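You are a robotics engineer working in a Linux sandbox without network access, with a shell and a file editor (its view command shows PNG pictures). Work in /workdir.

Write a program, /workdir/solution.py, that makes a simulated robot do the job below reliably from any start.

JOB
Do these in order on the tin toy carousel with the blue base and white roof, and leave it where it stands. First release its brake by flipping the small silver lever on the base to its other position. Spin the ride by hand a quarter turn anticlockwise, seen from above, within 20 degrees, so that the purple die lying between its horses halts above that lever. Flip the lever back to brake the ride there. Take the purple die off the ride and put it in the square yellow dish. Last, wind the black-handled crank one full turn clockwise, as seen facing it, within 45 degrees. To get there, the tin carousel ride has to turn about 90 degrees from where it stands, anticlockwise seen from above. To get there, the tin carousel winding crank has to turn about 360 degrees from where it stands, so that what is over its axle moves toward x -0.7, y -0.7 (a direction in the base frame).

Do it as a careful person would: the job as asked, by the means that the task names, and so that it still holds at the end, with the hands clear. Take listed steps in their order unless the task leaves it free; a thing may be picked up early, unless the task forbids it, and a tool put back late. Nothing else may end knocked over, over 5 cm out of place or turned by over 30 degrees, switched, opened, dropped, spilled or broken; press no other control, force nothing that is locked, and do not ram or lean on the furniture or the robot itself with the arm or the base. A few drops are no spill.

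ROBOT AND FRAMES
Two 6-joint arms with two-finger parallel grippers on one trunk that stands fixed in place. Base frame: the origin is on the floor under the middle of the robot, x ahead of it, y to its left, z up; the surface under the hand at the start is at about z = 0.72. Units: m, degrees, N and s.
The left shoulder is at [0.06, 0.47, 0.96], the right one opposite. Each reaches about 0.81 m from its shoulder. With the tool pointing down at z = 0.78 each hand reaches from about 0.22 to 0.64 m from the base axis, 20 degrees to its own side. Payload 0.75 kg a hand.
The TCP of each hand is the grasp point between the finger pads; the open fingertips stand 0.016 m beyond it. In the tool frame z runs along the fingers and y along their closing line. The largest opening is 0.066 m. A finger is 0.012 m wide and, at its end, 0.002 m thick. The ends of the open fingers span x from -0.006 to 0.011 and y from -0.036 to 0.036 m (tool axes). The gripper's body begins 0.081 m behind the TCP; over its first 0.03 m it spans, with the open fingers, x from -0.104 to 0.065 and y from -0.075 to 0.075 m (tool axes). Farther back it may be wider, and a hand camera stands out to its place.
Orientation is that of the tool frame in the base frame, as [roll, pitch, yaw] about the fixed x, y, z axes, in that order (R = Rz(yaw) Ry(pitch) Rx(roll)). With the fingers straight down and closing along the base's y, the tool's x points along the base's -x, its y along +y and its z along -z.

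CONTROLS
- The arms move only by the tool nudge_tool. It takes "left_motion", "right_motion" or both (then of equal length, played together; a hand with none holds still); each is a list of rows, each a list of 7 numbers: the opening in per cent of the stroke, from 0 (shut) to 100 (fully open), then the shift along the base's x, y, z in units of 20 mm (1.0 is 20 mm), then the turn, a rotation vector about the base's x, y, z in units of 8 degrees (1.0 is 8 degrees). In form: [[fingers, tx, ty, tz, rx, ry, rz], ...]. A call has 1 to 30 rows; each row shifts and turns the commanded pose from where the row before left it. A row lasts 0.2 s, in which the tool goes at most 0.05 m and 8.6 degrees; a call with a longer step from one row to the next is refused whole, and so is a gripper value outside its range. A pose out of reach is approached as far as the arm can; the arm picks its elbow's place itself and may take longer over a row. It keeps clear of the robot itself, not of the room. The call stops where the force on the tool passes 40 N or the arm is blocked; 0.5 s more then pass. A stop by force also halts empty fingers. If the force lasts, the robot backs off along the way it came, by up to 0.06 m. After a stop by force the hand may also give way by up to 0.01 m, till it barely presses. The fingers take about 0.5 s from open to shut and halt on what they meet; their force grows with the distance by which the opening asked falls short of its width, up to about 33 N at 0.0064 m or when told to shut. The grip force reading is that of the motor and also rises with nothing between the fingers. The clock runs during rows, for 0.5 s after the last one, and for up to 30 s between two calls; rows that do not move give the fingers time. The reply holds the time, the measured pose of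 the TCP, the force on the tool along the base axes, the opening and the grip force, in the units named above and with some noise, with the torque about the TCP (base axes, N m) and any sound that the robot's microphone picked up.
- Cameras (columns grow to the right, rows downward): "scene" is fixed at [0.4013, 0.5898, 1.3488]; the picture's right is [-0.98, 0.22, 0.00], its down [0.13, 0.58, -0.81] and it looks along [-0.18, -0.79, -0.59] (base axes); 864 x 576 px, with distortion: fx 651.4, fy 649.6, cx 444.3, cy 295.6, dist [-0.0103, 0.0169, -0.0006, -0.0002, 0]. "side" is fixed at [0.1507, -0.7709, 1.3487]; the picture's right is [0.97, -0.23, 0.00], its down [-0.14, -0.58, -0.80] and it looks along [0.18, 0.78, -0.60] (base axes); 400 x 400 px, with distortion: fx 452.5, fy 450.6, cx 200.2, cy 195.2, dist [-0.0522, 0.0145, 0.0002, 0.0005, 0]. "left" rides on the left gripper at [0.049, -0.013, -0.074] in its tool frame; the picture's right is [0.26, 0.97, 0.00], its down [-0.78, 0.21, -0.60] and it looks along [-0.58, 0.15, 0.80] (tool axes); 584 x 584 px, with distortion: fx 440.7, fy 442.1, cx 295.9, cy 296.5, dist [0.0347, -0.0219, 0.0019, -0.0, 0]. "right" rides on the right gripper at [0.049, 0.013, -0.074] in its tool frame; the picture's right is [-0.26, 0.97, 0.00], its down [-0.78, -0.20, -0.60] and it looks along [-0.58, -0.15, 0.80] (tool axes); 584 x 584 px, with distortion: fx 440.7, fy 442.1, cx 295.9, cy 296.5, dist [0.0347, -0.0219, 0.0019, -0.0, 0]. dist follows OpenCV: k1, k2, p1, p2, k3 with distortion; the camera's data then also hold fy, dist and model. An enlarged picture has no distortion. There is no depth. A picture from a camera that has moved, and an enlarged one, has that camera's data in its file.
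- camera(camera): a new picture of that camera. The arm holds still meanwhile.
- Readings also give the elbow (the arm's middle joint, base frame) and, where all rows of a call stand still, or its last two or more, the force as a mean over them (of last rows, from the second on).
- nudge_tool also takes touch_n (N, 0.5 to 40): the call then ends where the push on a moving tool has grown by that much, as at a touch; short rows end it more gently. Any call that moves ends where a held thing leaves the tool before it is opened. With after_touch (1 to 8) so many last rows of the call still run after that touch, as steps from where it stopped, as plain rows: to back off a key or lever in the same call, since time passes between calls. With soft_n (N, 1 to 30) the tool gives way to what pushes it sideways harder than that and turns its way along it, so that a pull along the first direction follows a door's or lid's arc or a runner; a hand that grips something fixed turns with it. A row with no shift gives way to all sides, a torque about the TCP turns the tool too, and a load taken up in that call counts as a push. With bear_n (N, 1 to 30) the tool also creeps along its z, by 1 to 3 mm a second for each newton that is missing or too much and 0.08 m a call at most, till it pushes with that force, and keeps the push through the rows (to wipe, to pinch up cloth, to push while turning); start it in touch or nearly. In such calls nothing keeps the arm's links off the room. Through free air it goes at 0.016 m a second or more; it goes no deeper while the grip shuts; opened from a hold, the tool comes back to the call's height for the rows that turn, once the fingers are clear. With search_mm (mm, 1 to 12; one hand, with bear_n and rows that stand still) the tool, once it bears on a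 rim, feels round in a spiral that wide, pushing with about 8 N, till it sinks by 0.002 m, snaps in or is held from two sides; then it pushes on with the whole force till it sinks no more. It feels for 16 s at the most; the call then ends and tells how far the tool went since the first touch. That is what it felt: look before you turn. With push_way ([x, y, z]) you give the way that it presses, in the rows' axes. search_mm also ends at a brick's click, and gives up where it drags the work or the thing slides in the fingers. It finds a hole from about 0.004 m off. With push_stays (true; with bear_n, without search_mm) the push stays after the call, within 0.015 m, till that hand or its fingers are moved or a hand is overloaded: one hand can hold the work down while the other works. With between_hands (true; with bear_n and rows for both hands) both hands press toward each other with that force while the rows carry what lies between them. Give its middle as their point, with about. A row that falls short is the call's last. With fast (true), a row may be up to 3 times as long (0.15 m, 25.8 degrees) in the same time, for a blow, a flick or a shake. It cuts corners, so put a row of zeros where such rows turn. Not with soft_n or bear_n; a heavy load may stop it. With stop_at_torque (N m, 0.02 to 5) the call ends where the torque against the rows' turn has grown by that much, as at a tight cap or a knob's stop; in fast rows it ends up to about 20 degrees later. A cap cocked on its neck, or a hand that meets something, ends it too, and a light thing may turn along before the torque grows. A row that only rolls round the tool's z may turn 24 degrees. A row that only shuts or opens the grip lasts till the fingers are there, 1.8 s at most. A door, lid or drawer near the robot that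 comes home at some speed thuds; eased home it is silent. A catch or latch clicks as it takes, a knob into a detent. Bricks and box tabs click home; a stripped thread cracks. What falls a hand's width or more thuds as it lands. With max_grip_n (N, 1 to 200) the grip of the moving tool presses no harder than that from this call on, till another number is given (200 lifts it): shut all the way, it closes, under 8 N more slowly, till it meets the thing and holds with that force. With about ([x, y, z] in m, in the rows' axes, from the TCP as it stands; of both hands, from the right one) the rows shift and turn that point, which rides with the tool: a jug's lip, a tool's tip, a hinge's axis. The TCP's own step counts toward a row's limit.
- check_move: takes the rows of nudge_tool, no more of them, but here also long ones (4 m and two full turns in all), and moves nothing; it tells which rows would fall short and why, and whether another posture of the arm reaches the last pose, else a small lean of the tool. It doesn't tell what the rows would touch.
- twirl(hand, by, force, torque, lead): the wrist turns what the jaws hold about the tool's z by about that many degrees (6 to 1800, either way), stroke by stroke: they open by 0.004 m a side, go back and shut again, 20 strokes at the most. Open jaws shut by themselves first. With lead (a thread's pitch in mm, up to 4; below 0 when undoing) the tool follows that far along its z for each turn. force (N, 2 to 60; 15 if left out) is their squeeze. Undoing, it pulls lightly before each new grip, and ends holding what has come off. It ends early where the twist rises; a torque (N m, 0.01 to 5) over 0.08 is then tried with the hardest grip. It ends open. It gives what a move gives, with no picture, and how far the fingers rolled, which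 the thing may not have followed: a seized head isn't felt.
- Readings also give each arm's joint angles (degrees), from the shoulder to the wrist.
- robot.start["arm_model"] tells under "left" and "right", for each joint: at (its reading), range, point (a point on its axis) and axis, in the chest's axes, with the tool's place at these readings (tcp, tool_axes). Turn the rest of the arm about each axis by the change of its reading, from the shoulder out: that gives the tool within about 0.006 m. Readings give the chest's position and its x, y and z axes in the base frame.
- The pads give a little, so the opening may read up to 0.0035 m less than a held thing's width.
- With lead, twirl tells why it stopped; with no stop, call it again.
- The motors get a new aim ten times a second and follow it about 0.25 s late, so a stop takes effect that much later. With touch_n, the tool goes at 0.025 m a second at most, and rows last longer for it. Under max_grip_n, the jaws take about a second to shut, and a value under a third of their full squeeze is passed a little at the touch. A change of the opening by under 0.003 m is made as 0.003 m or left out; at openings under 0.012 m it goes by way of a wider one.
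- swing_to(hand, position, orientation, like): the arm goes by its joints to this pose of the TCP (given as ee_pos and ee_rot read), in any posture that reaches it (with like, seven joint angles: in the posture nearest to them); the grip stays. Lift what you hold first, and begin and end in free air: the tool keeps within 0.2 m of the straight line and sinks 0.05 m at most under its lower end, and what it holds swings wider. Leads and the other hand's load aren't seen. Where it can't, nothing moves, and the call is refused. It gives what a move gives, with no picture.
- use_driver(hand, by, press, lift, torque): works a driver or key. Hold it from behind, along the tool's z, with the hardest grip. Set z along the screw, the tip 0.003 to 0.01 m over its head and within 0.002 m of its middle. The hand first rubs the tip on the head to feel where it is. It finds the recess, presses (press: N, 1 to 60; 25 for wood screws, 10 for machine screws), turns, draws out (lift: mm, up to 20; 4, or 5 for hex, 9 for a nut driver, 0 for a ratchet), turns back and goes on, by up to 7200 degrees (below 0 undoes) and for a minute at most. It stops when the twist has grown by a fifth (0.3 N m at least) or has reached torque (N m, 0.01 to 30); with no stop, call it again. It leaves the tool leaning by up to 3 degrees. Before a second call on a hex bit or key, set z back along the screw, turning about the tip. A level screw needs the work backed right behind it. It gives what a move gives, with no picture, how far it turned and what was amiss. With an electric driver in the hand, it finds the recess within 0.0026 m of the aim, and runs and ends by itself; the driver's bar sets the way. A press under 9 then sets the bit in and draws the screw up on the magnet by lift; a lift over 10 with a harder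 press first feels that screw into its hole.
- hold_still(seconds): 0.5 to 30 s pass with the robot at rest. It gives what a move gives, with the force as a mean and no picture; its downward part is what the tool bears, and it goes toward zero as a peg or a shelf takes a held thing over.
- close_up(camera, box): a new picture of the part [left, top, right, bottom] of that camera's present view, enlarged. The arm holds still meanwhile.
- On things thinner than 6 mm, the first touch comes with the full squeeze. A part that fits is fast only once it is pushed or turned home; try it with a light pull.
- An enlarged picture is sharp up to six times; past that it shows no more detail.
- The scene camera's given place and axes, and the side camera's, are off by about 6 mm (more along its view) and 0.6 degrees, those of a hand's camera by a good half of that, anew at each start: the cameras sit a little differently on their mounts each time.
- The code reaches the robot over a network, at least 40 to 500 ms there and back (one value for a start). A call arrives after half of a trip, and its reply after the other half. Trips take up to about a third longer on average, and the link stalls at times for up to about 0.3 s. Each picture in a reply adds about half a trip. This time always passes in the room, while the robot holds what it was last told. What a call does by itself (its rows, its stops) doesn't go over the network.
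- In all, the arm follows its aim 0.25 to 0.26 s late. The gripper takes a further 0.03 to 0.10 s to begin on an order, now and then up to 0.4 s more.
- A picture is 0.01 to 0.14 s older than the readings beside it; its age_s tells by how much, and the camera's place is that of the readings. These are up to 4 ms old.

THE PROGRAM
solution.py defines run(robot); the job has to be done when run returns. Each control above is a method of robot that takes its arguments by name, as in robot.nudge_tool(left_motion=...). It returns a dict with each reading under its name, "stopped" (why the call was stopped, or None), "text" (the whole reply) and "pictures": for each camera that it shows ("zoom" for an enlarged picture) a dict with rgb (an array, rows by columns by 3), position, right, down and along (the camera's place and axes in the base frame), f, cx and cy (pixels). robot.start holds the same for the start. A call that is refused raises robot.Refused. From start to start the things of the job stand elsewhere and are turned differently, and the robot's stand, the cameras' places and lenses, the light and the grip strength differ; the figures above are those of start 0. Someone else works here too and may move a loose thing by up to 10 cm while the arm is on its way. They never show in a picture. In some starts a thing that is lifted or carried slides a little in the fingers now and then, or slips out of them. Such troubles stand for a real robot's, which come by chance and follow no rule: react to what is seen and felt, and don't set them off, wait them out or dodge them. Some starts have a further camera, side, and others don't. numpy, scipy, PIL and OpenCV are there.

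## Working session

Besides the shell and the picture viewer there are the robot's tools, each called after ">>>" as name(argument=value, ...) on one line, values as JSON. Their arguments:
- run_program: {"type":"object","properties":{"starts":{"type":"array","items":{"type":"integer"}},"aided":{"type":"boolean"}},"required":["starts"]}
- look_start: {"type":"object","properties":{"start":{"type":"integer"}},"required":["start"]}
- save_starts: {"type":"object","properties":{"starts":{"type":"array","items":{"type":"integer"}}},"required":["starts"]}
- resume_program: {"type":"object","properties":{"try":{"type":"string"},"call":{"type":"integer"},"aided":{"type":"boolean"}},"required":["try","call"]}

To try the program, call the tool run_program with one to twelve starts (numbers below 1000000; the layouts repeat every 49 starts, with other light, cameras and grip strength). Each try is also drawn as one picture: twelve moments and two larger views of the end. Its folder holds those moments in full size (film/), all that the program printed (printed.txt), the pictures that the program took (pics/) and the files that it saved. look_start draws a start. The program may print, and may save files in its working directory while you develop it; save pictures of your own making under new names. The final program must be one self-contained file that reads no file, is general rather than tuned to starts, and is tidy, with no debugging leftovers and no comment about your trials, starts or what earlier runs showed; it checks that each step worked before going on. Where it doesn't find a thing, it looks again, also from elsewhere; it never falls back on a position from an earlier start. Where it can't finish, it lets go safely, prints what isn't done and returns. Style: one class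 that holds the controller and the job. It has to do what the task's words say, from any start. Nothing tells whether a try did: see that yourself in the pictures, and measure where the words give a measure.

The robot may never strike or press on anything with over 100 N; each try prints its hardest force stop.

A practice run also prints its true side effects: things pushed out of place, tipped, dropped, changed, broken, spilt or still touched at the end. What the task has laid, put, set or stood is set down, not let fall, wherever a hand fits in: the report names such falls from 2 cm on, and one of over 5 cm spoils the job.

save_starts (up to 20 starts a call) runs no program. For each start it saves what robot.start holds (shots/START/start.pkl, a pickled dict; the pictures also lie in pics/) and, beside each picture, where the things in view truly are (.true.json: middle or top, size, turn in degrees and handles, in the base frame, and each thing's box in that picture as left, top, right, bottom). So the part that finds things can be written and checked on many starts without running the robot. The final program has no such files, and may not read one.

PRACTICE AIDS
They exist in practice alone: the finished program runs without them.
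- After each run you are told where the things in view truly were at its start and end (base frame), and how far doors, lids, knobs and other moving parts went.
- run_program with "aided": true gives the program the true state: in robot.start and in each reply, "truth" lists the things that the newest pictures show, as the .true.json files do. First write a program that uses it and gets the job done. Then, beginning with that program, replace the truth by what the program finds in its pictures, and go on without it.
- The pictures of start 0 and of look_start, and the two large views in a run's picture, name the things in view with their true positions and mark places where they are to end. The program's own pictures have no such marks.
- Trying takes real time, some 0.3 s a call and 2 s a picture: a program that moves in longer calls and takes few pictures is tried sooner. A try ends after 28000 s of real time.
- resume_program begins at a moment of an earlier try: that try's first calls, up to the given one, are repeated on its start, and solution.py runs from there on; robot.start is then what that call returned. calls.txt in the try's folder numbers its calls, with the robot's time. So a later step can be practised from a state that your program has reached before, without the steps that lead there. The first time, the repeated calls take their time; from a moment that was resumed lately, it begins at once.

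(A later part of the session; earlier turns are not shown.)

```bash
cd /workdir/src; cat d_ctrl.py
```

```text
class Unfinished(Exception):
    """A try at a step has failed."""


class CarouselJob:
    """The controller of both arms and the job. Poses are in the carousel's frame unless said otherwise."""

    PARK = np.radians([10, -25, 105, 0, 100, 10])
    LEADS = np.radians([[-0.1, -1.8, -0.9, -0.2, -0.1, -0.2], [0.1, 0.0, 0.0, 0.2, 0.1, 0.2]])
    LEAD_SPREAD = np.radians([[0.3, 1.2, 0.4, 0.6, 0.6, 0.6], [0.3, 0.4, 0.5, 0.6, 0.6, 0.6]])
    LEARNING = np.array([0.3, 0.9, 0.7, 0.15, 0.25, 0.15])
    STIFFNESS = np.array([150, 150, 150, 90, 90, 90])
    YAW, RIDE, CRANK = 3, 4, 5

    def __init__(self, robot):
        self.robot = robot
        self.arms = {hand: make_arm(robot.start, hand) for hand in HANDS}
        self.left, self.right = self.arms.values()
        self.fixed_cameras = [name for name in ("scene", "side") if name in robot.start["pictures"]]
        self.gains = dict.fromkeys(robot.start["pictures"], 1)
        self.read(robot.start)
        # The estimate: the carousel's x, y, z and yaw, the angles of its ride and its crank,
        # then for each arm six joint offsets and the seat of its camera.
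        self.state = np.zeros(30)
        arm_spread = np.r_[np.radians([1.2, 1, 1, 3, 2, 3.5]), [0.004] * 3, [0.006] * 3]
        self.covariance = np.diag(np.r_[0, 0, 0.003, 0, 3, 3, arm_spread, arm_spread] ** 2)
        self.lever, self.die, self.dish, self.table = -LEVER_SWING, None, None, None
        self.braked, self.ride_goal, self.crank_goal, self.crank_push = None, None, None, 0.0
        self.located, self.setbacks, self.random = False, 0, np.random.default_rng(0)
        for index, arm in enumerate(self.arms.values()):
            arm.offsets, arm.seat = slice(6 + 12 * index, 12 + 12 * index), slice(12 + 12 * index, 18 + 12 * index)
            arm.home, arm.command, arm.opening, arm.leads = arm.joints, arm.joints, arm.width, self.LEADS.copy()
            arm.other, arm.way_out, arm.parked, arm.calibrated = self.arms[HANDS[1 - index]], [], False, False
            arm.view = make_view(robot.start["pictures"][arm.hand])
            self.seat_camera(arm)

    @property
    def ride(self):
        return self.state[self.RIDE]

    @property
    def crank(self):
        return self.state[self.CRANK]

    def toy(self, state=None):
        """The carousel's frame in the base frame."""
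        x, y, z, yaw = (self.state if state is None else state)[:4]
        return frame((x, y, TABLE_Z + z)) @ turn(Z, yaw)

    def solids(self):
        return carousel(self.lever, self.ride, self.crank)

    def doubt(self, shift=0.0, yaw=0.0, ride=0.0, crank=0.0):
        """Widens the estimate's spread, after something may have moved."""
        self.covariance[:6, :6] += np.diag(np.array([shift, shift, 0, yaw, ride, crank]) ** 2)

    # ------------------------------------------------------------ moving

    def read(self, reply):
        self.reply = reply
        for hand, arm in self.arms.items():
            arm.joints = np.radians(reply[f"{hand}_joint angles"])[JOINTS]
            axes = Rotation.from_euler("xyz", reply[f"{hand}_ee_rot"], degrees=True).as_matrix()
            self.refine_joints(arm, frame(reply[f"{hand}_ee_pos"], axes), 0.005)
            arm.width = reply[f"{hand}_gripper_width"]

    @staticmethod
    def refine_joints(arm, reading, limit):
        """The tool's pose is read more finely than the joints are."""
        arm.reading, finer = reading, solve(arm, reading, arm.joints)
        if finer is not None and np.abs(finer - arm.joints).max() < limit:
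            arm.joints = finer

    def true_joints(self, arm):
        return arm.joints + self.state[arm.offsets]

    def tool(self, arm):
        """Where the tool truly is."""
        return inverse(self.toy()) @ forward(arm, self.true_joints(arm))

    def send(self, arm, commands, pause=2, **options):
        """Plays a list of motor commands, split into rows that the robot takes. Tells whether all of them ran."""
        rows = []
        for command in commands:
            start, poses = arm.command, [forward(arm, arm.command)]
            size = step_between(poses[0], forward(arm, command))
            count = int(max(np.linalg.norm(size[:3]) / 0.04, np.linalg.norm(size[3:]) / 0.13)) + 1
            poses += [forward(arm, start + (command - start) * k / count) for k in range(1, count + 1)]
            rows += [step_between(a, b) / np.repeat([0.02, np.radians(8)], 3) for a, b in zip(poses, poses[1:])]
            arm.command = command
        percent = float(np.clip(100 * arm.opening / STROKE, 0, 100))
        rows = [[percent, *row.tolist()] for row in rows + [np.zeros(6)] * pause]
        for first in range(0, len(rows), 30):
            self.read(self.robot.nudge_tool(**{f"{arm.hand}_motion": rows[first:first + 30]}, **options))
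            if self.reply["stopped"]:
                arm.command, arm.other.command = arm.joints, arm.other.joints
                return False
        return True

    def grip(self, arm, opening, force=200):
        arm.opening = opening
        self.send(arm, [], pause=5, max_grip_n=force)

    def follow(self, arm, poses, pushes=None):
        """Goes through the poses, pushing with the given forces. Tells whether it got through.

        Each motor is led by as much as friction and weight hold it back. Free moves refine these leads;
        each longer move first trims them, since a touch on the way inflates them.
        """
        if len(poses) > 1:
            arm.leads = np.clip(arm.leads, self.LEADS - self.LEAD_SPREAD, self.LEADS + self.LEAD_SPREAD)
        path = track(arm, [self.toy() @ pose for pose in poses], self.true_joints(arm))
        if path is None:
            raise Unfinished(f"the {arm.hand} arm can't reach")
        commands, here, lead, way = [], arm.joints, np.clip(arm.command - arm.joints, *arm.leads), np.zeros(6)
        for index, joints in enumerate(path):
            step = joints - self.state[arm.offsets] - here
            moving = np.abs(step) > 0.001
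            here, way = here + moving * step, np.where(moving, np.sign(step), way)
            lead = np.where(moving, np.where(way > 0, arm.leads[1], arm.leads[0]), lead)
            commands.append(here + lead)
            if pushes is not None:
                tool, points, axes = chain(arm, joints)
                torques = np.cross(axes, tool[:3, 3] - points) @ self.toy()[:3, :3] @ pushes[index]
                commands[-1] += torques / self.STIFFNESS
        done = self.send(arm, commands)
        if done and pushes is None:
            change = self.LEARNING * np.clip(here - arm.joints, -0.03, 0.03)
            arm.leads += change * np.array([way < 0, way > 0]) + 0.4 * change * np.array([way > 0, way < 0])
            arm.leads = np.sort(np.clip(arm.leads, self.LEADS - 0.03, self.LEADS + 0.03), axis=0)
        return done

    def glide(self, arm, pose, tolerance=0.002, spacing=0.01, corrections=3, shortfall=0.004):
        """Moves the tool along a straight line and corrects what is left of the way."""
        for poses in [straight(self.tool(arm), pose, spacing)] + [[pose]] * corrections:
            if not self.follow(arm, poses):
                raise Unfinished(f"the {arm.hand} hand was stopped")
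            error = step_between(self.tool(arm), pose)
            distance = np.linalg.norm(error[:3])
            if distance < tolerance and np.linalg.norm(error[3:]) < 0.01 + 5 * tolerance:
                return
        if distance > tolerance + shortfall:
            raise Unfinished(f"the {arm.hand} hand is held back")

    def swing(self, arm, joints, longest=1.2):
        """Goes by the joints to true joint positions; in shorter swings where the robot refuses a long one."""
        start = self.true_joints(arm)
        lead = np.where(joints > start, arm.leads[1], arm.leads[0])
        arm.parked = False
        for stop in np.linspace(start, joints, int(np.abs(joints - start).max() / longest) + 2)[1:]:
            command = stop - self.state[arm.offsets] + lead
            pose = forward(arm, command)
            try:
                self.read(self.robot.swing_to(
                    hand=arm.hand, position=pose[:3, 3].tolist(), like=np.insert(np.degrees(command), 2, 0).tolist(),
                    orientation=Rotation.from_matrix(pose[:3, :3]).as_euler("xyz", degrees=True).tolist()))
            except self.robot.Refused:
                if longest < 0.3:
                    raise
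                self.swing(arm, stop, longest / 2.5)
                continue
            if self.reply["stopped"] or np.abs(command - arm.joints)[:3].max() > 0.12:
                arm.command, arm.other.command = arm.joints, arm.other.joints
                raise Unfinished(f"the {arm.hand} arm was stopped on its way")
            arm.command = command

    # ------------------------------------------------------------ planning

    def surroundings(self, arm, touched=None):
        """A function that gives the distances of points from all that this arm must keep clear of."""
        toy, other = self.toy(), arm.other
        controls = [(lever_frame(self.lever), LEVER), (crank_frame(self.crank), CRANK)]
        hand = cKDTree(apply(self.tool(other), np.r_[HAND_BODY, finger_points(other.opening)]))
        links = cKDTree(apply(inverse(toy), link_points(other, self.true_joints(other))))

        def distances(points):
            return np.min([points[:, 2], box_distance(apply(toy, points), *ROBOT_STAND),
                           box_distance(points, *FAR_SIDE), body_distance(points), horse_distance(points, self.ride),
                           *(shape_distance(points, pose, shape) for pose, shape in controls if shape is not touched),
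                           self.dish_distance(points), hand.query(points, distance_upper_bound=0.1)[0] - 0.025,
                           links.query(points, distance_upper_bound=0.15)[0] - 0.06], 0)

        return distances

    def dish_distance(self, points):
        """Distances from the wall of the dish, once that has been found."""
        if self.dish is None:
            return np.ones(len(points))
        local = apply(inverse(self.dish), points)
        section = np.c_[np.abs(local[:, :2]).max(1), local[:, 2]]
        return box_distance(section, (DISH_SIDE / 2 - 0.006, -1), (DISH_SIDE / 2, DISH_HEIGHT))

    @staticmethod
    def hand_room(distances, poses, opening):
        """The least distances of the hand's body and of its fingers from the surroundings."""
        return [distances(np.concatenate([apply(pose, points) for pose in poses])).min()
                for points in (HAND_BODY, finger_points(opening))]

    def link_room(self, arm, distances, joints):
        return distances(apply(inverse(self.toy()), link_points(arm, joints))).min() - LINK_R

    def travel(self, arm, goal):
        """Swings to true joint positions, by way of up to two others where the direct way isn't clear."""
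        start, distances = self.true_joints(arm), self.surroundings(arm)

        def room(joints):
            pose = inverse(self.toy()) @ forward(arm, joints)
            return min(self.link_room(arm, distances, joints), *self.hand_room(distances, [pose], arm.opening))

        def clear(first, second, wanted):
            """Near a tight start or goal, less room has to do."""
            for joints in np.linspace(first, second, int(np.abs(second - first).max() / 0.08) + 3)[1:-1]:
                eased = [gap - 0.003 + wanted * np.abs(joints - end).max() for end, gap in ends]
                if room(joints) < min(wanted, *eased):
                    return False
            return True

        def detour(share, size):
            joints = start + (goal - start) * share
            tool, points, axes = chain(arm, joints)
            outward = polar(1, azimuth_of((tool - self.toy())[:3, 3]))
            sizes = self.random.uniform(0, size, 3) * np.r_[1, self.random.integers(0, 2, 2)]
            shift = sizes @ [Z, -tool[:3, 2], outward] + self.random.normal(0, size / 10, 3)
            slopes = np.cross(axes[:3], tool[:3, 3] - points[:3]).T
            return joints + np.r_[np.linalg.lstsq(slopes, shift, rcond=None)[0].clip(-0.8, 0.8), 0, 0, 0]

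        ends = [(joints, room(joints)) for joints in (start, goal)]
        routes = [(), (0.5,), (0,), (1,), (0.1, 0.9), (0, 1)] * 60
        for attempt, shares in enumerate(routes):
            stops = [detour(share, min(0.25, 0.06 + 0.004 * attempt)) for share in shares] + [goal]
            inside = all((arm.limits[:, 0] < stop).all() and (stop < arm.limits[:, 1]).all() for stop in stops)
            wanted = np.interp(attempt, (30, 300), (0.04, 0.015))
            if inside and all(clear(first, second, wanted) for first, second in zip([start] + stops, stops)):
                for stop in stops:
                    self.swing(arm, stop)
                return
        raise Unfinished(f"there is no clear way for the {arm.hand} arm")

    def choose(self, arm, plans):
        """The best of some plans that the arm can carry out, with the joints at its first pose, or None.

        A plan has a list of tool poses and a merit, in metres of clearance. Stretched or straight joints
        and long swings count against it; after setbacks chance has a say, so that other plans get tried.
        """
        best, distances = None, self.surroundings(arm)
        for plan in plans:
            plan.merit += self.random.normal(0, 0.0004 * self.setbacks)
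        for plan in sorted(plans, key=lambda plan: -plan.merit):
            if best and plan.merit < best.score + 0.002:
                break
            poses = [self.toy() @ pose for ends in zip(plan.poses, plan.poses[1:]) for pose in straight(*ends, 0.025)]
            for joints in postures(arm, self.toy() @ plan.poses[0]):
                path = track(arm, poses, joints)
                if path is None:
                    continue
                path = np.array([joints] + path)
                slack = np.min([path - arm.limits[:, 0], arm.limits[:, 1] - path])
                score = plan.merit - (0.04 * max(0, 0.45 - np.abs(path[:, 4]).min()) + 0.04 * max(0, 0.25 - slack)
                                      + 0.02 * max(0, 0.9 - path[:, 2].min())
                                      + 0.0004 * np.abs(joints - self.true_joints(arm)).sum())
                if ((not best or score > best.score)
                        and min(self.link_room(arm, distances, joints) for joints in path[::2]) > 0.01):
                    best = SimpleNamespace(**vars(plan), score=score, joints=joints)
        return best

    def can_follow(self, arm, poses):
        """Tells whether the arm can go through the poses from where it is, with room to spare."""
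        path = track(arm, [self.toy() @ pose for pose in poses], self.true_joints(arm))
        if path is None or np.min([path - arm.limits[:, 0], arm.limits[:, 1] - path]) < 0.1:
            return False
        distances = self.surroundings(arm)
        wanted = np.minimum(0.015, np.array(self.hand_room(distances, [self.tool(arm)], arm.width)) - 0.003)
        return (np.abs(path)[:, [2, 4]].min() > 0.35 and (self.hand_room(distances, poses, arm.width) > wanted).all()
                and min(self.link_room(arm, distances, joints) for joints in path[::2]) > 0.01)

    def begin(self, arm, plan):
        """Takes the hand to a plan's first pose."""
        if plan is None:
            raise Unfinished(f"the {arm.hand} hand finds no way to its work")
        if plan.opening != arm.opening:
            self.grip(arm, plan.opening)
        self.travel(arm, plan.joints)

    def back_out(self, arm):
        """Leaves a tight place by the way that was noted on going in."""
        while arm.way_out:
            try:
                self.follow(arm, straight(self.tool(arm), arm.way_out.pop(0), 0.012))
            except Unfinished:
                continue

    def park(self, arm):
        self.back_out(arm)
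        if not arm.parked:
            (self.travel if self.located else self.swing)(arm, self.PARK)
            arm.parked = True

    def face(self, arm, target, distance, azimuths, elevations, marks=None):
        """Points the hand's camera at the target, with the marks in sight if it can. Tells whether it got there."""
        aim = frame(arm.mount[:3, 3], Rotation.align_vectors([arm.mount[:3, :3] @ (0, -0.22, 1)], [Z])[0].as_matrix())
        marks, distances, plans = [target] if marks is None else marks, self.surroundings(arm), []
        for azimuth, elevation, roll in grid(azimuths, elevations, range(0, 360, 45)):
            pose = tool_pose(target, azimuth + 180, elevation, roll) @ frame(-distance * Z) @ inverse(aim)
            room = min(self.hand_room(distances, [pose], arm.opening))
            view = SimpleNamespace(pose=pose @ arm.mount, covers=self.covers(arm, 0.006), focal=1.25 * arm.view.focal,
                                   centre=arm.view.centre, size=arm.view.size)
            if room > 0.025:
                merit = (0.2 * min(room, 0.05) + 0.1 * in_sight(view, marks).mean()
                         + self.random.normal(0, 0.003 * self.setbacks))
                plans.append(SimpleNamespace(poses=[pose], merit=merit))
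        plan = self.choose(arm, plans)
        if plan:
            self.travel(arm, plan.joints)
        return plan is not None

    # ------------------------------------------------------------ seeing

    def mount(self, arm, state):
        return displaced(arm.mount, state[arm.seat])

    def covers(self, arm, margin):
        """The fingers in the frame of the hand's camera."""
        return placed(inverse(self.mount(arm, self.state)), fingers(arm.width, margin))

    def camera_pose(self, arm, state):
        return inverse(self.toy(state)) @ forward(arm, arm.joints + state[arm.offsets]) @ self.mount(arm, state)

    def seat_camera(self, arm):
        """Finds from the fingers' outlines where the camera sits on the hand, and from their colour its cast."""
        arm.mount = inverse(arm.reading) @ arm.view.pose

        def build(seat):
            return placed(inverse(frame(seat) @ arm.mount), fingers(arm.width))

        span, results = np.linspace(-0.009, 0.009, 13), []
        for depth in span[::2]:
            seats = grid(span, span, [depth])
            guess = seats[np.argmax(shift_scores(arm.view, build(np.zeros(3)), -seats @ arm.mount[:3, :3], 5))]
            results.append(fit(arm.view, build, guess, np.zeros(3), 0.004 ** 2 * np.eye(3), (12, 8, 5)))
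        result = max(results, key=lambda result: result.hits)
        arm.seat_fits = results  # DEV
        if result.match > 0.6:
            index = np.arange(3) + arm.seat.start
            self.state[index] = result.values
            self.covariance[index, index] = 0.0007 ** 2
            mask = silhouette(arm.view, build(result.values)) & (arm.view.maps["dark"] > 0.5)
            cast = (arm.view.colours[mask].sum(0) + FINGER_TINT) / FINGER_TINT
            self.gains[arm.hand] = (cast[1] / cast) ** 0.8

    def take_view(self, camera):
        view = make_view(self.robot.camera(camera=camera)["pictures"][camera], self.gains[camera])
        if camera in self.arms:
            arm = self.arms[camera]
            self.refine_joints(arm, view.pose @ inverse(arm.mount), 0.02)
            view.pose, view.covers = self.camera_pose(arm, self.state), self.covers(arm, 0.002)
        else:
            view.pose = inverse(self.toy()) @ view.pose
        view.camera = camera
        return view

    def close_up(self, view, point, radius):
        """An enlarged picture of what lies around a point in the view that was taken last."""
        point = apply(inverse(view.pose), point)
        half = np.clip(radius * view.focal[0] / point[2], view.size[0] / 12, view.size[1] / 3)
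        middle = np.clip(project(view, point), half, view.size - 1 - half)
        reply = self.robot.close_up(camera=view.camera, box=np.r_[middle - half, middle + half].astype(int).tolist())
        zoom = make_view(reply["pictures"]["zoom"], self.gains[view.camera])
        zoom.pose = view.pose @ inverse(view.given_pose) @ zoom.given_pose
        zoom.covers = placed(inverse(zoom.pose) @ view.pose, view.covers)
        return zoom

    def sight(self, arm, state):
        """The camera's pose, and how that pose and the angles of ride and crank change with the estimate."""
        pose = self.camera_pose(arm, state)
        slopes = np.array([step_between(pose, self.camera_pose(arm, state + step)) / 1e-5
                           for step in 1e-5 * np.eye(len(state))]).T
        return pose, np.r_[slopes, np.eye(len(state))[[self.RIDE, self.CRANK]]]

    def look(self, arm, strict=True):
        """Fits the carousel to a new picture of the hand's camera and refines the estimate with it."""
        view = self.take_view(arm.hand)
        self.doubt(0.0005, 0.15, 0.1, 0.1)
        self.covariance[arm.offsets, arm.offsets] += 0.002 ** 2 * np.eye(6)
        noise = np.diag(np.repeat([0.0004, 0.0015, 0.7], [3, 3, 2]) ** 2)
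        pose, slopes = self.sight(arm, self.state)
        spread = 2 * slopes @ self.covariance @ slopes.T + 9 * noise

        def build(values):
            solids = carousel(self.lever, self.ride + values[6], self.crank + values[7])
            return placed(inverse(displaced(pose, values)), solids)

        span = np.linspace(-1, 1, 13) * min(0.045, 2 * np.sqrt(np.diag(spread)[:3].max()))
        shifts = grid(span, span, span[::2])
        shift = shifts[np.argmax(shift_scores(view, build(np.zeros(8)), shifts, 6))]
        result = fit(view, build, np.r_[-pose[:3, :3] @ shift, np.zeros(5)], np.zeros(8), spread, (30, 20, 12, 8, 5))
        view.result = result  # DEV
        if result.points < 30 or (result.match < 0.42 and not strict):
            return view
        if result.match < 0.42:
            self.located = False
            raise Unfinished("the carousel isn't where it was")
        seen = displaced(pose, result.values)
        error = np.linalg.inv(result.information + np.diag([1.0] * 6 + [1e-4] * 2)) + noise
        state = self.state
        for _ in range(3):
            pose, slopes = self.sight(arm, state)
            gain = self.covariance @ slopes.T @ np.linalg.inv(slopes @ self.covariance @ slopes.T + error)
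            miss = np.r_[step_between(pose, seen), result.values[6:]]
            miss[:6] += slopes[:6] @ (state - self.state)
            state = self.state + gain @ miss
        self.state, self.covariance = state, self.covariance - gain @ slopes @ self.covariance
        view.pose = self.camera_pose(arm, state)
        return view

    def search(self, view):
        """Looks for the carousel all over a picture and takes its place from there. Tells whether it is found."""
        to_camera = inverse(self.toy() @ view.pose)
        span = np.linspace(-0.1, 0.1, 21)
        shifts, fits = grid(span, span, [0], [0]), []

        def build(values):
            return placed(to_camera @ self.toy(values), self.solids())

        def refit(guess, reaches):
            return fit(view, build, guess, guess, np.diag(np.array([0.03, 0.03, 0.005, 3]) ** 2), reaches)

        for middle in grid((0.42, 0.62), (-0.2, 0, 0.2), [0], [self.state[self.YAW]]):
            scores = shift_scores(view, build(middle), shifts[:, :3] @ to_camera[:3, :3].T, 6)
            fits.append((scores.max(), middle + shifts[np.argmax(scores)]))
        best = max((refit(guess, (16, 10, 6)) for _, guess in sorted(fits, key=lambda pair: -pair[0])[:3]),
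                   key=lambda result: result.hits * result.match)
        turns = np.arange(-40, 41, 4)
        scores = scan(view, lambda yaw: placed(view.pose, build(best.values + (0, 0, 0, yaw))), turns)
        best = refit(best.values + (0, 0, 0, turns[np.argmax(scores - 0.0005 * np.abs(turns))]), (6, 4))
        view.result = best  # DEV
        if best.match < 0.5 or best.hits < 60:
            return False
        self.state[[0, 1, self.YAW]] = best.values[[0, 1, 3]]
        self.doubt(0.012, 3)
        return True

    def locate(self):
        """Finds the carousel with a fixed camera, or else with a hand's camera from high above."""
        for arm in self.arms.values():
            self.park(arm)
        for camera in self.fixed_cameras + list(HANDS):
            if camera in self.arms:
                self.swing(self.arms[camera], self.arms[camera].home)
            found = self.search(self.take_view(camera))
            if camera in self.arms:
                self.park(self.arms[camera])
            if found:
                self.located, self.left.calibrated, self.right.calibrated = True, False, False
                return
        raise Unfinished("the carousel isn't to be seen")

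    def survey(self, arm):
        """Looks at the whole carousel from the front. The left hand reads off its crank, the right its lever."""
        self.back_out(arm)
        if not self.located:
            self.locate()
        self.park(arm.other)
        if not self.holds_die(arm) and arm.opening < STROKE:
            self.grip(arm, STROKE)
        marks = [polar(0.155, 180, 0.03), polar(0.155, 180, 0.07), polar(0.195, CRANK_AZIMUTH, 0.01)] * 3
        marks += [polar(0.1, *place) for place in grid((120, 180, 240), (0.11, 0.17))] + [polar(0.12, 180, 0.25)]
        target, azimuths = polar(0.08, 165, 0.09), (175, 190, 205)
        if arm is self.left:
            target, azimuths = polar(0.09, 155, 0.08), (158, 168, 180)
            marks += [apply(crank_frame(angle), (0.18, 0, -CRANK_THROW)) for angle in range(0, 360, 60)]
        if not self.face(arm, target, 0.34, azimuths, (20, 30), marks):
            raise Unfinished(f"the {arm.hand} hand gets no view of the carousel")
        view = self.look(arm)
        self.read_ride(view)
        (self.read_crank if arm is self.left else self.read_lever)(view)
        arm.calibrated = True
        return self.look(arm)

    def read_lever(self, view):
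        """Seen from above, the lowered lever is paler than the base all along; of the raised one just the end is."""
        wall = np.array([polar(DRUM_R, *place) for place in grid((166, 169, 191, 194), (0.025, 0.035, 0.045))])
        top = grid(np.linspace(-0.026, -0.01, 9), (-0.002, 0, 0.002), [0.003])
        end = grid((-0.028, -0.026, -0.024), (-0.002, 0, 0.002), (0, 0.002))
        top, end = apply(lever_frame(-LEVER_SWING), top), apply(lever_frame(LEVER_SWING), end)
        if not in_sight(view, np.r_[top, end]).all() or in_sight(view, wall).sum() < 3:
            raise Unfinished("the lever isn't to be seen")
        wall, top, end = (colour_at(view, "pale", points) for points in (wall, top, end))
        lowered, raised = np.quantile(top, 0.2) - np.median(wall), end.mean() - np.median(wall)
        view.lever_scores = lowered, raised  # DEV
        if not (lowered > 0.7 or lowered < 0.5 < raised):
            raise Unfinished("the lever's position can't be told")
        self.lever = -LEVER_SWING if lowered > 0.7 else LEVER_SWING

    def read_crank(self, view):
        angles = self.crank + np.arange(-180, 180, 6)
        scores = scan(view, lambda angle: placed(crank_frame(angle), CRANK) + unlit(BASE), angles)
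        view.crank_scores = scores  # DEV
        if scores.max() < 0.3:
            raise Unfinished("the crank isn't to be seen")
        self.reset_angle(self.CRANK, angles[np.argmax(scores)], 9)

    def read_ride(self, view):
        """The outlines tell the ride's angle up to quarter turns; the horses' colours tell the rest."""
        angles = self.ride + np.arange(-45, 45, 3)
        scores = scan(view, lambda angle: placed(turn(Z, angle), RIDE) + unlit(BASE), angles)
        view.ride_scores = scores  # DEV
        angles = angles[np.argmax(scores)] + np.array([0, 90, -90, 180])
        flank, votes = grid([HORSE_R], np.linspace(-0.012, 0.012, 5), (0.152, 0.158)), np.array([4.0, 0, 0, 0])
        for index, angle in enumerate(angles):
            for azimuth, colour in HORSE_COLOURS:
                if abs(wrapped(angle + azimuth - azimuth_of(view.pose[:3, 3]))) < 85:
                    votes[index] += (colour_at(view, colour, apply(turn(Z, angle + azimuth), flank)) - 0.3).sum()
        view.quarter_scores = votes  # DEV
        self.reset_angle(self.RIDE, angles[np.argmax(votes)], 4.5)

    def reset_angle(self, index, angle, slack):
        if abs(angle - self.state[index]) > slack:
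            self.state[index] = angle
            self.covariance[index, index] += (1.5 * slack) ** 2
```

```bash
cd /workdir/src; cat a_geometry.py c_kin.py; cat mk.sh mkfinal.sh e25.py e23.py; diff f_job.py ../bak/f_job.py
```

```text
"""Works a tin toy carousel: brake off, quarter turn, brake on, die into the dish, one turn of the crank.

Outline models of the things are fitted to the pictures. Each fit of a hand's picture also refines that
arm's joint offsets, so that the moves are planned for where the fingers truly are.
Lengths are in metres; joint angles are in radians, all other angles in degrees.
"""
from itertools import islice
from types import SimpleNamespace

import cv2
import numpy as np
from scipy.ndimage import map_coordinates
from scipy.optimize import least_squares
from scipy.spatial import ConvexHull, cKDTree
from scipy.spatial.transform import Rotation

HANDS = ("left", "right")
JOINTS = [0, 1, 3, 4, 5, 6]
STROKE, PAD_X, TIP_Z, FINGER_TINT = 0.066, 0.003, 0.016, (1.05, 1, 0.98)
LINK_R, ROBOT_STAND = 0.04, ((-1, -1, 0), (0.185, 1, 0.83))
X, Y, Z = np.eye(3)

# The carousel in its own frame: origin on the table under its axis, lever toward -x.
TABLE_Z = 0.72
FAR_SIDE = (0.2, -2, 0), (2, 2, 0.3)  # the arms keep out of the room behind it
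DRUM_R, RIM_R, DECK_R, ROOF_R, COLUMN_R = 0.1239, 0.1278, 0.1143, 0.1256, 0.014
RIM_Z, DECK_Z, ROOF_Z, APEX_Z = 0.1062, 0.1138, 0.2362, 0.3104
HORSE_R, HORSE_AZIMUTHS, HORSE_COLOURS = 0.08, (45, 135, 225, 315), ((135, "yellow"), (225, "white"))
LEVER_PIVOT, LEVER_SWING = np.array([-0.126, 0, 0.0505]), 25
CRANK_AZIMUTH, CRANK_Z, CRANK_THROW = 135, 0.055, 0.036
HANDLE_R, HANDLE_SPAN = 0.0107, (0.148, 0.192)
DIE_SIDE = 0.018
DISH_SIDE, DISH_HEIGHT, DISH_FLOOR = 0.12, 0.025, 0.003


# ---------------------------------------------------------------- geometry

def frame(position=(0, 0, 0), axes=np.eye(3)):
    pose = np.eye(4)
    pose[:3, :3], pose[:3, 3] = axes, position
    return pose


def turn(axis, degrees):
    return frame(axes=Rotation.from_rotvec(np.radians(degrees) * axis).as_matrix())


def apply(pose, points):
    return np.asarray(points) @ pose[:3, :3].T + pose[:3, 3]


def inverse(pose):
    return frame(-pose[:3, :3].T @ pose[:3, 3], pose[:3, :3].T)


def displaced(pose, step):
    """The pose shifted by step[:3] and turned about its own origin by the rotation vector step[3:6]."""
    return frame(pose[:3, 3] + step[:3], Rotation.from_rotvec(step[3:6]).as_matrix() @ pose[:3, :3])


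def step_between(start, end):
    return np.r_[end[:3, 3] - start[:3, 3], Rotation.from_matrix(end[:3, :3] @ start[:3, :3].T).as_rotvec()]


def polar(radius, azimuth, z=0.0):
    return np.array([radius * np.cos(np.radians(azimuth)), radius * np.sin(np.radians(azimuth)), z])


def azimuth_of(point):
    return np.degrees(np.arctan2(point[1], point[0]))


def wrapped(degrees, period=360):
    return (degrees + period / 2) % period - period / 2


def tool_pose(position, heading, pitch, roll=0):
    """Fingers toward the heading and pitched down; the hand's camera is on top at roll 0, below at 180."""
    return frame(position) @ turn(Z, heading) @ turn(Y, 90 + pitch) @ turn(Z, 180 + roll)


def pad_pose(point, heading, pitch, roll, depth):
    """The tool pose that has the point midway between the pads, that far behind the fingertips."""
    return tool_pose(point, heading, pitch, roll) @ frame((-PAD_X, 0, depth - TIP_Z))


def pad_point(pose, depth):
    return apply(pose, (PAD_X, 0, TIP_Z - depth))


def grid(*axes):
    return np.stack(np.meshgrid(*axes, indexing="ij"), -1).reshape(-1, len(axes))


def box(low, high):
    return grid(*zip(low, high))


def rounded_box(low, high, chamfer):
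    return np.concatenate([box(low + cut, high - cut) for cut in chamfer * (1 - np.eye(3))])


def prism(radius, bottom, top, sides, top_radius=None):
    return np.array([polar(r, 360 * (k + 0.5) / sides, z) for k in range(sides)
                     for r, z in ((radius, bottom), (top_radius or radius, top))])


def placed(pose, solids):
    return [(colour, apply(pose, corners)) for colour, corners in solids]


# ---------------------------------------------------------------- shapes: lists of (colour, convex corners)

BASE = [("blue", prism(DRUM_R, 0, 0.099, 48)), ("yellow", prism(RIM_R, 0.1008, RIM_Z, 48)),
        ("red", prism(DECK_R, 0.108, DECK_Z, 48)), (None, prism(COLUMN_R, DECK_Z, ROOF_Z, 12))]
RIDE = [("red", prism(ROOF_R, ROOF_Z, 0.2518, 12)), ("white", prism(0.1203, 0.2518, APEX_Z, 12, 0.011))]
HORSE = [("not red", prism(0.0193, DECK_Z, 0.1205, 16)), (None, box((-0.008, -0.03, 0.122), (0.008, 0.022, 0.185)))]
RIDE += [part for azimuth in HORSE_AZIMUTHS for part in placed(turn(Z, azimuth) @ frame(HORSE_R * X), HORSE)]
LEVER = [("not blue", rounded_box((-0.0287, -0.0057, -0.003), (0.001, 0.0057, 0.003), 0.0012))]
SCREEN = [(None, np.r_[prism(0.14, 0, 0.26, 16), [(0, 0, 0.33)]])]
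CRANK = [("brown", apply(frame(-CRANK_THROW * Z) @ turn(Y, 90), prism(HANDLE_R, *HANDLE_SPAN, 16))),
         (None, box((0.143, -0.005, -CRANK_THROW), (0.152, 0.005, 0.005))),
         (None, apply(turn(Y, 90), prism(0.007, DRUM_R, 0.148, 8)))]
DIE_CORNERS = rounded_box([-0.49 * DIE_SIDE] * 3, [0.49 * DIE_SIDE] * 3, 0.0013)
DISH_CORNERS = box((-DISH_SIDE / 2, -DISH_SIDE / 2, 0), (DISH_SIDE / 2, DISH_SIDE / 2, DISH_HEIGHT))
DIE=[("purple",DIE_CORNERS)]; DISH=[("yellow",DISH_CORNERS)]  # DEV


def lever_frame(angle):
    """The lever points along -x of this frame; it is raised at positive angles."""
    return frame(LEVER_PIVOT) @ turn(Y, angle)


def crank_frame(angle):
    """The axle points out along x of this frame; the handle hangs at 0 and the angle counts clockwise."""
    return turn(Z, CRANK_AZIMUTH) @ frame(CRANK_Z * Z) @ turn(X, -angle)


def carousel(lever, ride, crank):
    return BASE + placed(turn(Z, ride), RIDE) + placed(lever_frame(lever), LEVER) + placed(crank_frame(crank), CRANK)


def unlit(solids):
    """The solids as things that only hide others."""
    return [(None, corners) for _, corners in solids]


def fingers(width, margin=0.0):
    tip = grid((-0.001 - margin, 0.0086 + margin), (-0.0002 - margin, 0.0018 + margin), [0.016 + margin])
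    root = grid((-0.022 - 2 * margin, 0.022 + 4 * margin), (0.0054 - margin, 0.0274 + margin), [-0.047])
    return [("dark", (np.r_[tip, root] + width / 2 * Y) * [1, side, 1]) for side in (1, -1)]


# ---------------------------------------------------------------- kinematics

def make_arm(start, hand):
    model = start["arm_model"][hand]
    chest = frame(start["chest position"], Rotation.from_matrix(np.array(start["chest axes"]).T).as_matrix())
    axes = np.array(model["axis"])[JOINTS] @ chest[:3, :3].T
    axes /= np.linalg.norm(axes, axis=1, keepdims=True)
    tool = chest @ frame(model["tcp"], Rotation.from_matrix(np.array(model["tool_axes"]).T).as_matrix())
    return SimpleNamespace(hand=hand, zero=np.radians(model["at"])[JOINTS], limits=np.radians(model["range"])[JOINTS],
                           points=apply(chest, np.array(model["point"])[JOINTS]), axes=axes, tool=tool,
                           cross=np.array([np.cross(np.eye(3), axis) for axis in axes]))


def chain(arm, joints):
    """The tool's pose, and a point on each joint's axis and that axis."""
    angles = (joints - arm.zero)[:, None, None]
    turns = np.eye(3) + np.sin(angles) * arm.cross + (1 - np.cos(angles)) * (arm.cross @ arm.cross)
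    rotation, shift, points, axes = np.eye(3), np.zeros(3), [], []
    for point, axis, joint_turn in zip(arm.points, arm.axes, turns):
        points.append(rotation @ point + shift)
        axes.append(rotation @ axis)
        rotation = rotation @ joint_turn
        shift = points[-1] - rotation @ point
    return frame(shift, rotation) @ arm.tool, np.array(points), np.array(axes)


def forward(arm, joints):
    return chain(arm, joints)[0]


def solve(arm, pose, seed):
    """The joints near the seed that give the pose, or None."""
    joints, weights = np.array(seed, float), np.repeat([1, 0.2], 3)
    for _ in range(40):
        tool, points, axes = chain(arm, joints)
        error = step_between(tool, pose) * weights
        if np.linalg.norm(error) < 2e-5:
            inside = (joints > arm.limits[:, 0] + 0.02).all() and (joints < arm.limits[:, 1] - 0.02).all()
            return joints if inside else None
        slopes = np.c_[np.cross(axes, tool[:3, 3] - points), axes].T * weights[:, None]
        step = slopes.T @ np.linalg.solve(slopes @ slopes.T + 1e-6 * np.eye(6), error)
        joints += step * min(1, 0.3 / np.abs(step).max())
    return None


def straight(start, end, spacing=0.01):
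    """Poses along the straight line from start (left out) to end."""
    step = step_between(start, end)
    count = int(max(np.linalg.norm(step[:3]), 0.2 * np.linalg.norm(step[3:])) / spacing) + 1
    return [displaced(start, step * k / count) for k in range(1, count + 1)]


def around(start, end, berth, haste):
    """Poses from start (left out) to end that keep the berth from the z axis and, with haste, sink early."""
    poses = straight(start, end, 0.015)
    for pose, share in zip(poses, np.linspace(0, 1, len(poses) + 1)[1:]):
        radius = np.hypot(*pose[:2, 3])
        least = min(berth, np.hypot(*start[:2, 3]) + 0.3 * share, np.hypot(*end[:2, 3]) + 0.3 * (1 - share))
        pose[:2, 3] *= max(1, least / radius)
        pose[2, 3] = end[2, 3] + (start[2, 3] - end[2, 3]) * (1 - share) ** haste
    return poses


def track(arm, poses, joints):
    """Joints that follow the poses from the given ones on without a jump, or None."""
    path = [joints]
    for pose in poses:
        path.append(solve(arm, pose, path[-1]))
        if path[-1] is None or np.abs(path[-1] - path[-2]).max() > 0.35:
            return None
    return path[1:]


def postures(arm, pose):
    """The sets of joints, elbow up, that give the pose: one for each way of bending the wrist."""
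    wrist = apply(pose @ inverse(arm.tool), arm.points[4])
    joints = np.array([np.radians(azimuth_of(wrist - arm.points[1])) * arm.axes[0, 2], 0.3, 1.7, 0, 0, 0])
    for _ in range(8):
        _, points, axes = chain(arm, joints)
        slopes = np.cross(axes[:3], points[4] - points[:3]).T
        joints[:3] += np.linalg.lstsq(slopes, wrist - points[4], rcond=None)[0].clip(-0.5, 0.5)
    if np.linalg.norm(wrist - points[4]) > 0.002:
        return []
    bend = np.arccos(np.clip(forward(arm, joints)[:3, 2] @ pose[:3, 2], -1, 1))
    found = []
    for way in (1, -1):
        seed = np.r_[joints[:3], 0, way * bend, 0]
        for joint, tool_axis in ((3, 2), (5, 0)):
            tool, _, axes = chain(arm, seed)
            seed[joint] = signed_angle(tool[:3, tool_axis], pose[:3, tool_axis], axes[joint])
        found.append(solve(arm, pose, seed))
    return [joints for joints in found if joints is not None]


def signed_angle(first, second, axis):
    return np.arctan2(np.cross(first, second) @ axis, first @ second - (first @ axis) * (second @ axis))


# ---------------------------------------------------------------- clearance

def shell(low, high, spacing=0.012):
    """Points on the faces of a box."""
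    points = grid(*[np.linspace(a, b, int((b - a) / spacing) + 2) for a, b in zip(low, high)])
    return points[(np.isclose(points, low) | np.isclose(points, high)).any(1)]


HAND_BODY = np.r_[shell((-0.025, -0.075, -0.105), (0.025, 0.075, -0.078)),
                  shell((-0.104, -0.025, -0.125), (-0.025, 0.025, -0.085)),
                  shell((0.025, -0.03, -0.1), (0.066, 0.03, -0.07)),
                  shell((-0.04, -0.035, -0.2), (0.03, 0.035, -0.105), 0.02)]


def finger_points(width):
    """Points on the edges of both fingers."""
    back = np.linspace(0, 0.094, 20)
    xs = [np.interp(back, (0, 0.063), ends) for ends in np.linspace((-0.004, -0.028), (0.01, 0.028), 5)]
    ys = [width / 2 + np.interp(back, (0, 0.063), ends) for ends in ((0, 0), (0.002, 0.0274))]
    return np.concatenate([np.c_[x, side * y, 0.016 - back] for x in xs for y in ys for side in (1, -1)])


def link_points(arm, joints):
    """Points along the middle of the arm from above the elbow to the wrist."""
    points = chain(arm, joints)[1]
    return np.r_[np.linspace(points[1], points[2], 4)[2:], np.linspace(points[2], points[4], 12)]


def box_distance(points, low, high):
    beyond = np.maximum(np.array(low) - points, points - np.array(high))
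    return np.linalg.norm(beyond.clip(0), axis=-1) + beyond.max(-1).clip(None, 0)


def body_distance(points):
    """Distances from the drum, the column and the roof; points in the carousel's frame."""
    section = np.c_[np.hypot(points[:, 0], points[:, 1]), points[:, 2]]
    cone = np.maximum((section - (ROOF_R, 0.2518)) @ (0.46, 0.89), box_distance(section, (-1, ROOF_Z), (ROOF_R, 0.32)))
    return np.min([box_distance(section, (-1, -1), (DRUM_R, RIM_Z)), box_distance(section, (-1, 0.1), (RIM_R, RIM_Z)),
                   box_distance(section, (-1, 0), (DECK_R, DECK_Z)), box_distance(section, (-1, 0), (COLUMN_R, ROOF_Z)),
                   cone], 0)


def shape_distance(points, pose, shape):
    """Distances from the boxes around the solids of a shape at that pose."""
    local = apply(inverse(pose), points)
    return np.min([box_distance(local, corners.min(0), corners.max(0)) for _, corners in shape], 0)


def horse_distance(points, ride):
    """Distances from the horses' stands, poles, legs, bodies and heads; points in the carousel's frame."""
    parts = []
    for azimuth in HORSE_AZIMUTHS:
        local = apply(inverse(turn(Z, ride + azimuth) @ frame(HORSE_R * X)), points)
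        section = np.c_[np.hypot(local[:, 0], local[:, 1]), local[:, 2]]
        parts += [box_distance(section, (-1, 0), (0.021, 0.12)), box_distance(section, (-1, 0), (0.002, ROOF_Z)),
                  box_distance(local, (-0.005, -0.014, 0), (0.005, 0.014, 0.15)) - 0.004,
                  box_distance(local, (0, -0.0165, 0.151), (0, 0.0165, 0.157)) - 0.009,
                  box_distance(local, (-0.007, -0.039, 0.168), (0.007, -0.008, 0.193))]
    return np.min(parts, 0)


#!/bin/bash
cd /workdir/src; cat a_geometry.py b_vision.py c_kin.py d_ctrl.py f_job.py x_debug.py $1 > ../solution.py; python -m py_compile ../solution.py
#!/bin/bash
cd /workdir/src; (cat a_geometry.py b_vision.py c_kin.py d_ctrl.py f_job.py | grep -v '# DEV$'; printf '\n\ndef run(robot):\n    CarouselJob(robot).run()\n') > ../solution.py; python -m py_compile ../solution.py; awk 'length>120{print FILENAME": "FNR": "length}' ../solution.py; wc -l ../solution.py
def exp(j):
    j.keep_ride=j.wind_crank=lambda: True
    j.run()
RESUME=39
def exp(j):
    resume(j)
    for _ in range(2):
        j.find_die()
        for a in j.arms.values(): j.park(a)
        j.draw_die(*j.choose_hand(j.draw_plans(),-0.002))
    j.find_die(); j.finish()
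213,221d212
<     def ride_views(self):
<         """Pictures of the gaps between the horses: the one at the front, then those at the sides."""
<         yield self.survey(self.right)
<         for arm, azimuth in ((self.right, 270), (self.left, 90)):
<             self.ready(arm)
<             self.park(arm.other)
<             if self.face(arm, polar(0.05, azimuth, DECK_Z), 0.28, azimuth + np.array([-15, 0, 15]), (28, 36)):
<                 yield self.look(arm, strict=False)
< 
237c228
<             yield from self.ride_views()
---
>             yield self.survey(self.right)
279c270
<                        for grasp in ((0.005, 0.0018), (0.006, 0.003), (0.008, 0.0035), (0.012, 0.0045))]
---
>                        for grasp in ((0.004, 0.002), (0.005, 0.003), (0.008, 0.0035), (0.012, 0.0045))]
321c312
<         planned, stops = self.die, ((max(plan.level, 0.04), 0.003), (0.016, 0.0015), (0, 0.003), (0, 0.002))
---
>         planned = self.die
323c314
<         for stop, (back, tolerance) in enumerate(stops):
---
>         for stop, (back, tolerance) in enumerate(((max(plan.level, 0.04), 0.003), (0.016, 0.0015), (0, 0.002))):
414c405
<         distances, plans, start = self.surroundings(arm, CRANK), [], self.crank
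---
>         distances, plans, start, opening = self.surroundings(arm, CRANK), [], self.crank, 0.032
424,425c415
<             body, tips = self.hand_room(distances, poses, 0.032)
<             opening = 0.032 + 2 * np.clip(tips - 0.006, 0, 0.004)
---
>             body, tips = self.hand_room(distances, poses, opening)
```

```bash
cd /workdir/dev; cat vv.py; S=507 python vv.py 55 2 580 109 114 117 131; ls ../runs | tail -12
```

```text
from lib import *
import sys,os
d=glob.glob(f'/workdir/runs/{int(sys.argv[1]):03d}_{os.environ.get("S","") and "start"+os.environ["S"] or "*"}')[0]
fs=sorted(glob.glob(d+'/**/v[0-9]*.jpg',recursive=True))
if len(sys.argv)>4: fs=[f for f in fs if int(f.split('/v')[-1][:3]) in map(int,sys.argv[4:])]
w=int(sys.argv[3]); ims=[cv2.imread(f) for f in fs]
ims=[cv2.resize(i,(w,w*i.shape[0]//i.shape[1]),interpolation=cv2.INTER_AREA) for i in ims]
cv2.imwrite('/workdir/dev/o.png',mont(ims,int(sys.argv[2])))
052_start39
053_start12
053_start42
054_start33
054_start42
055_start507
055_start509
055_start520
055_start527
055_start529
055_start531
055_start533
```

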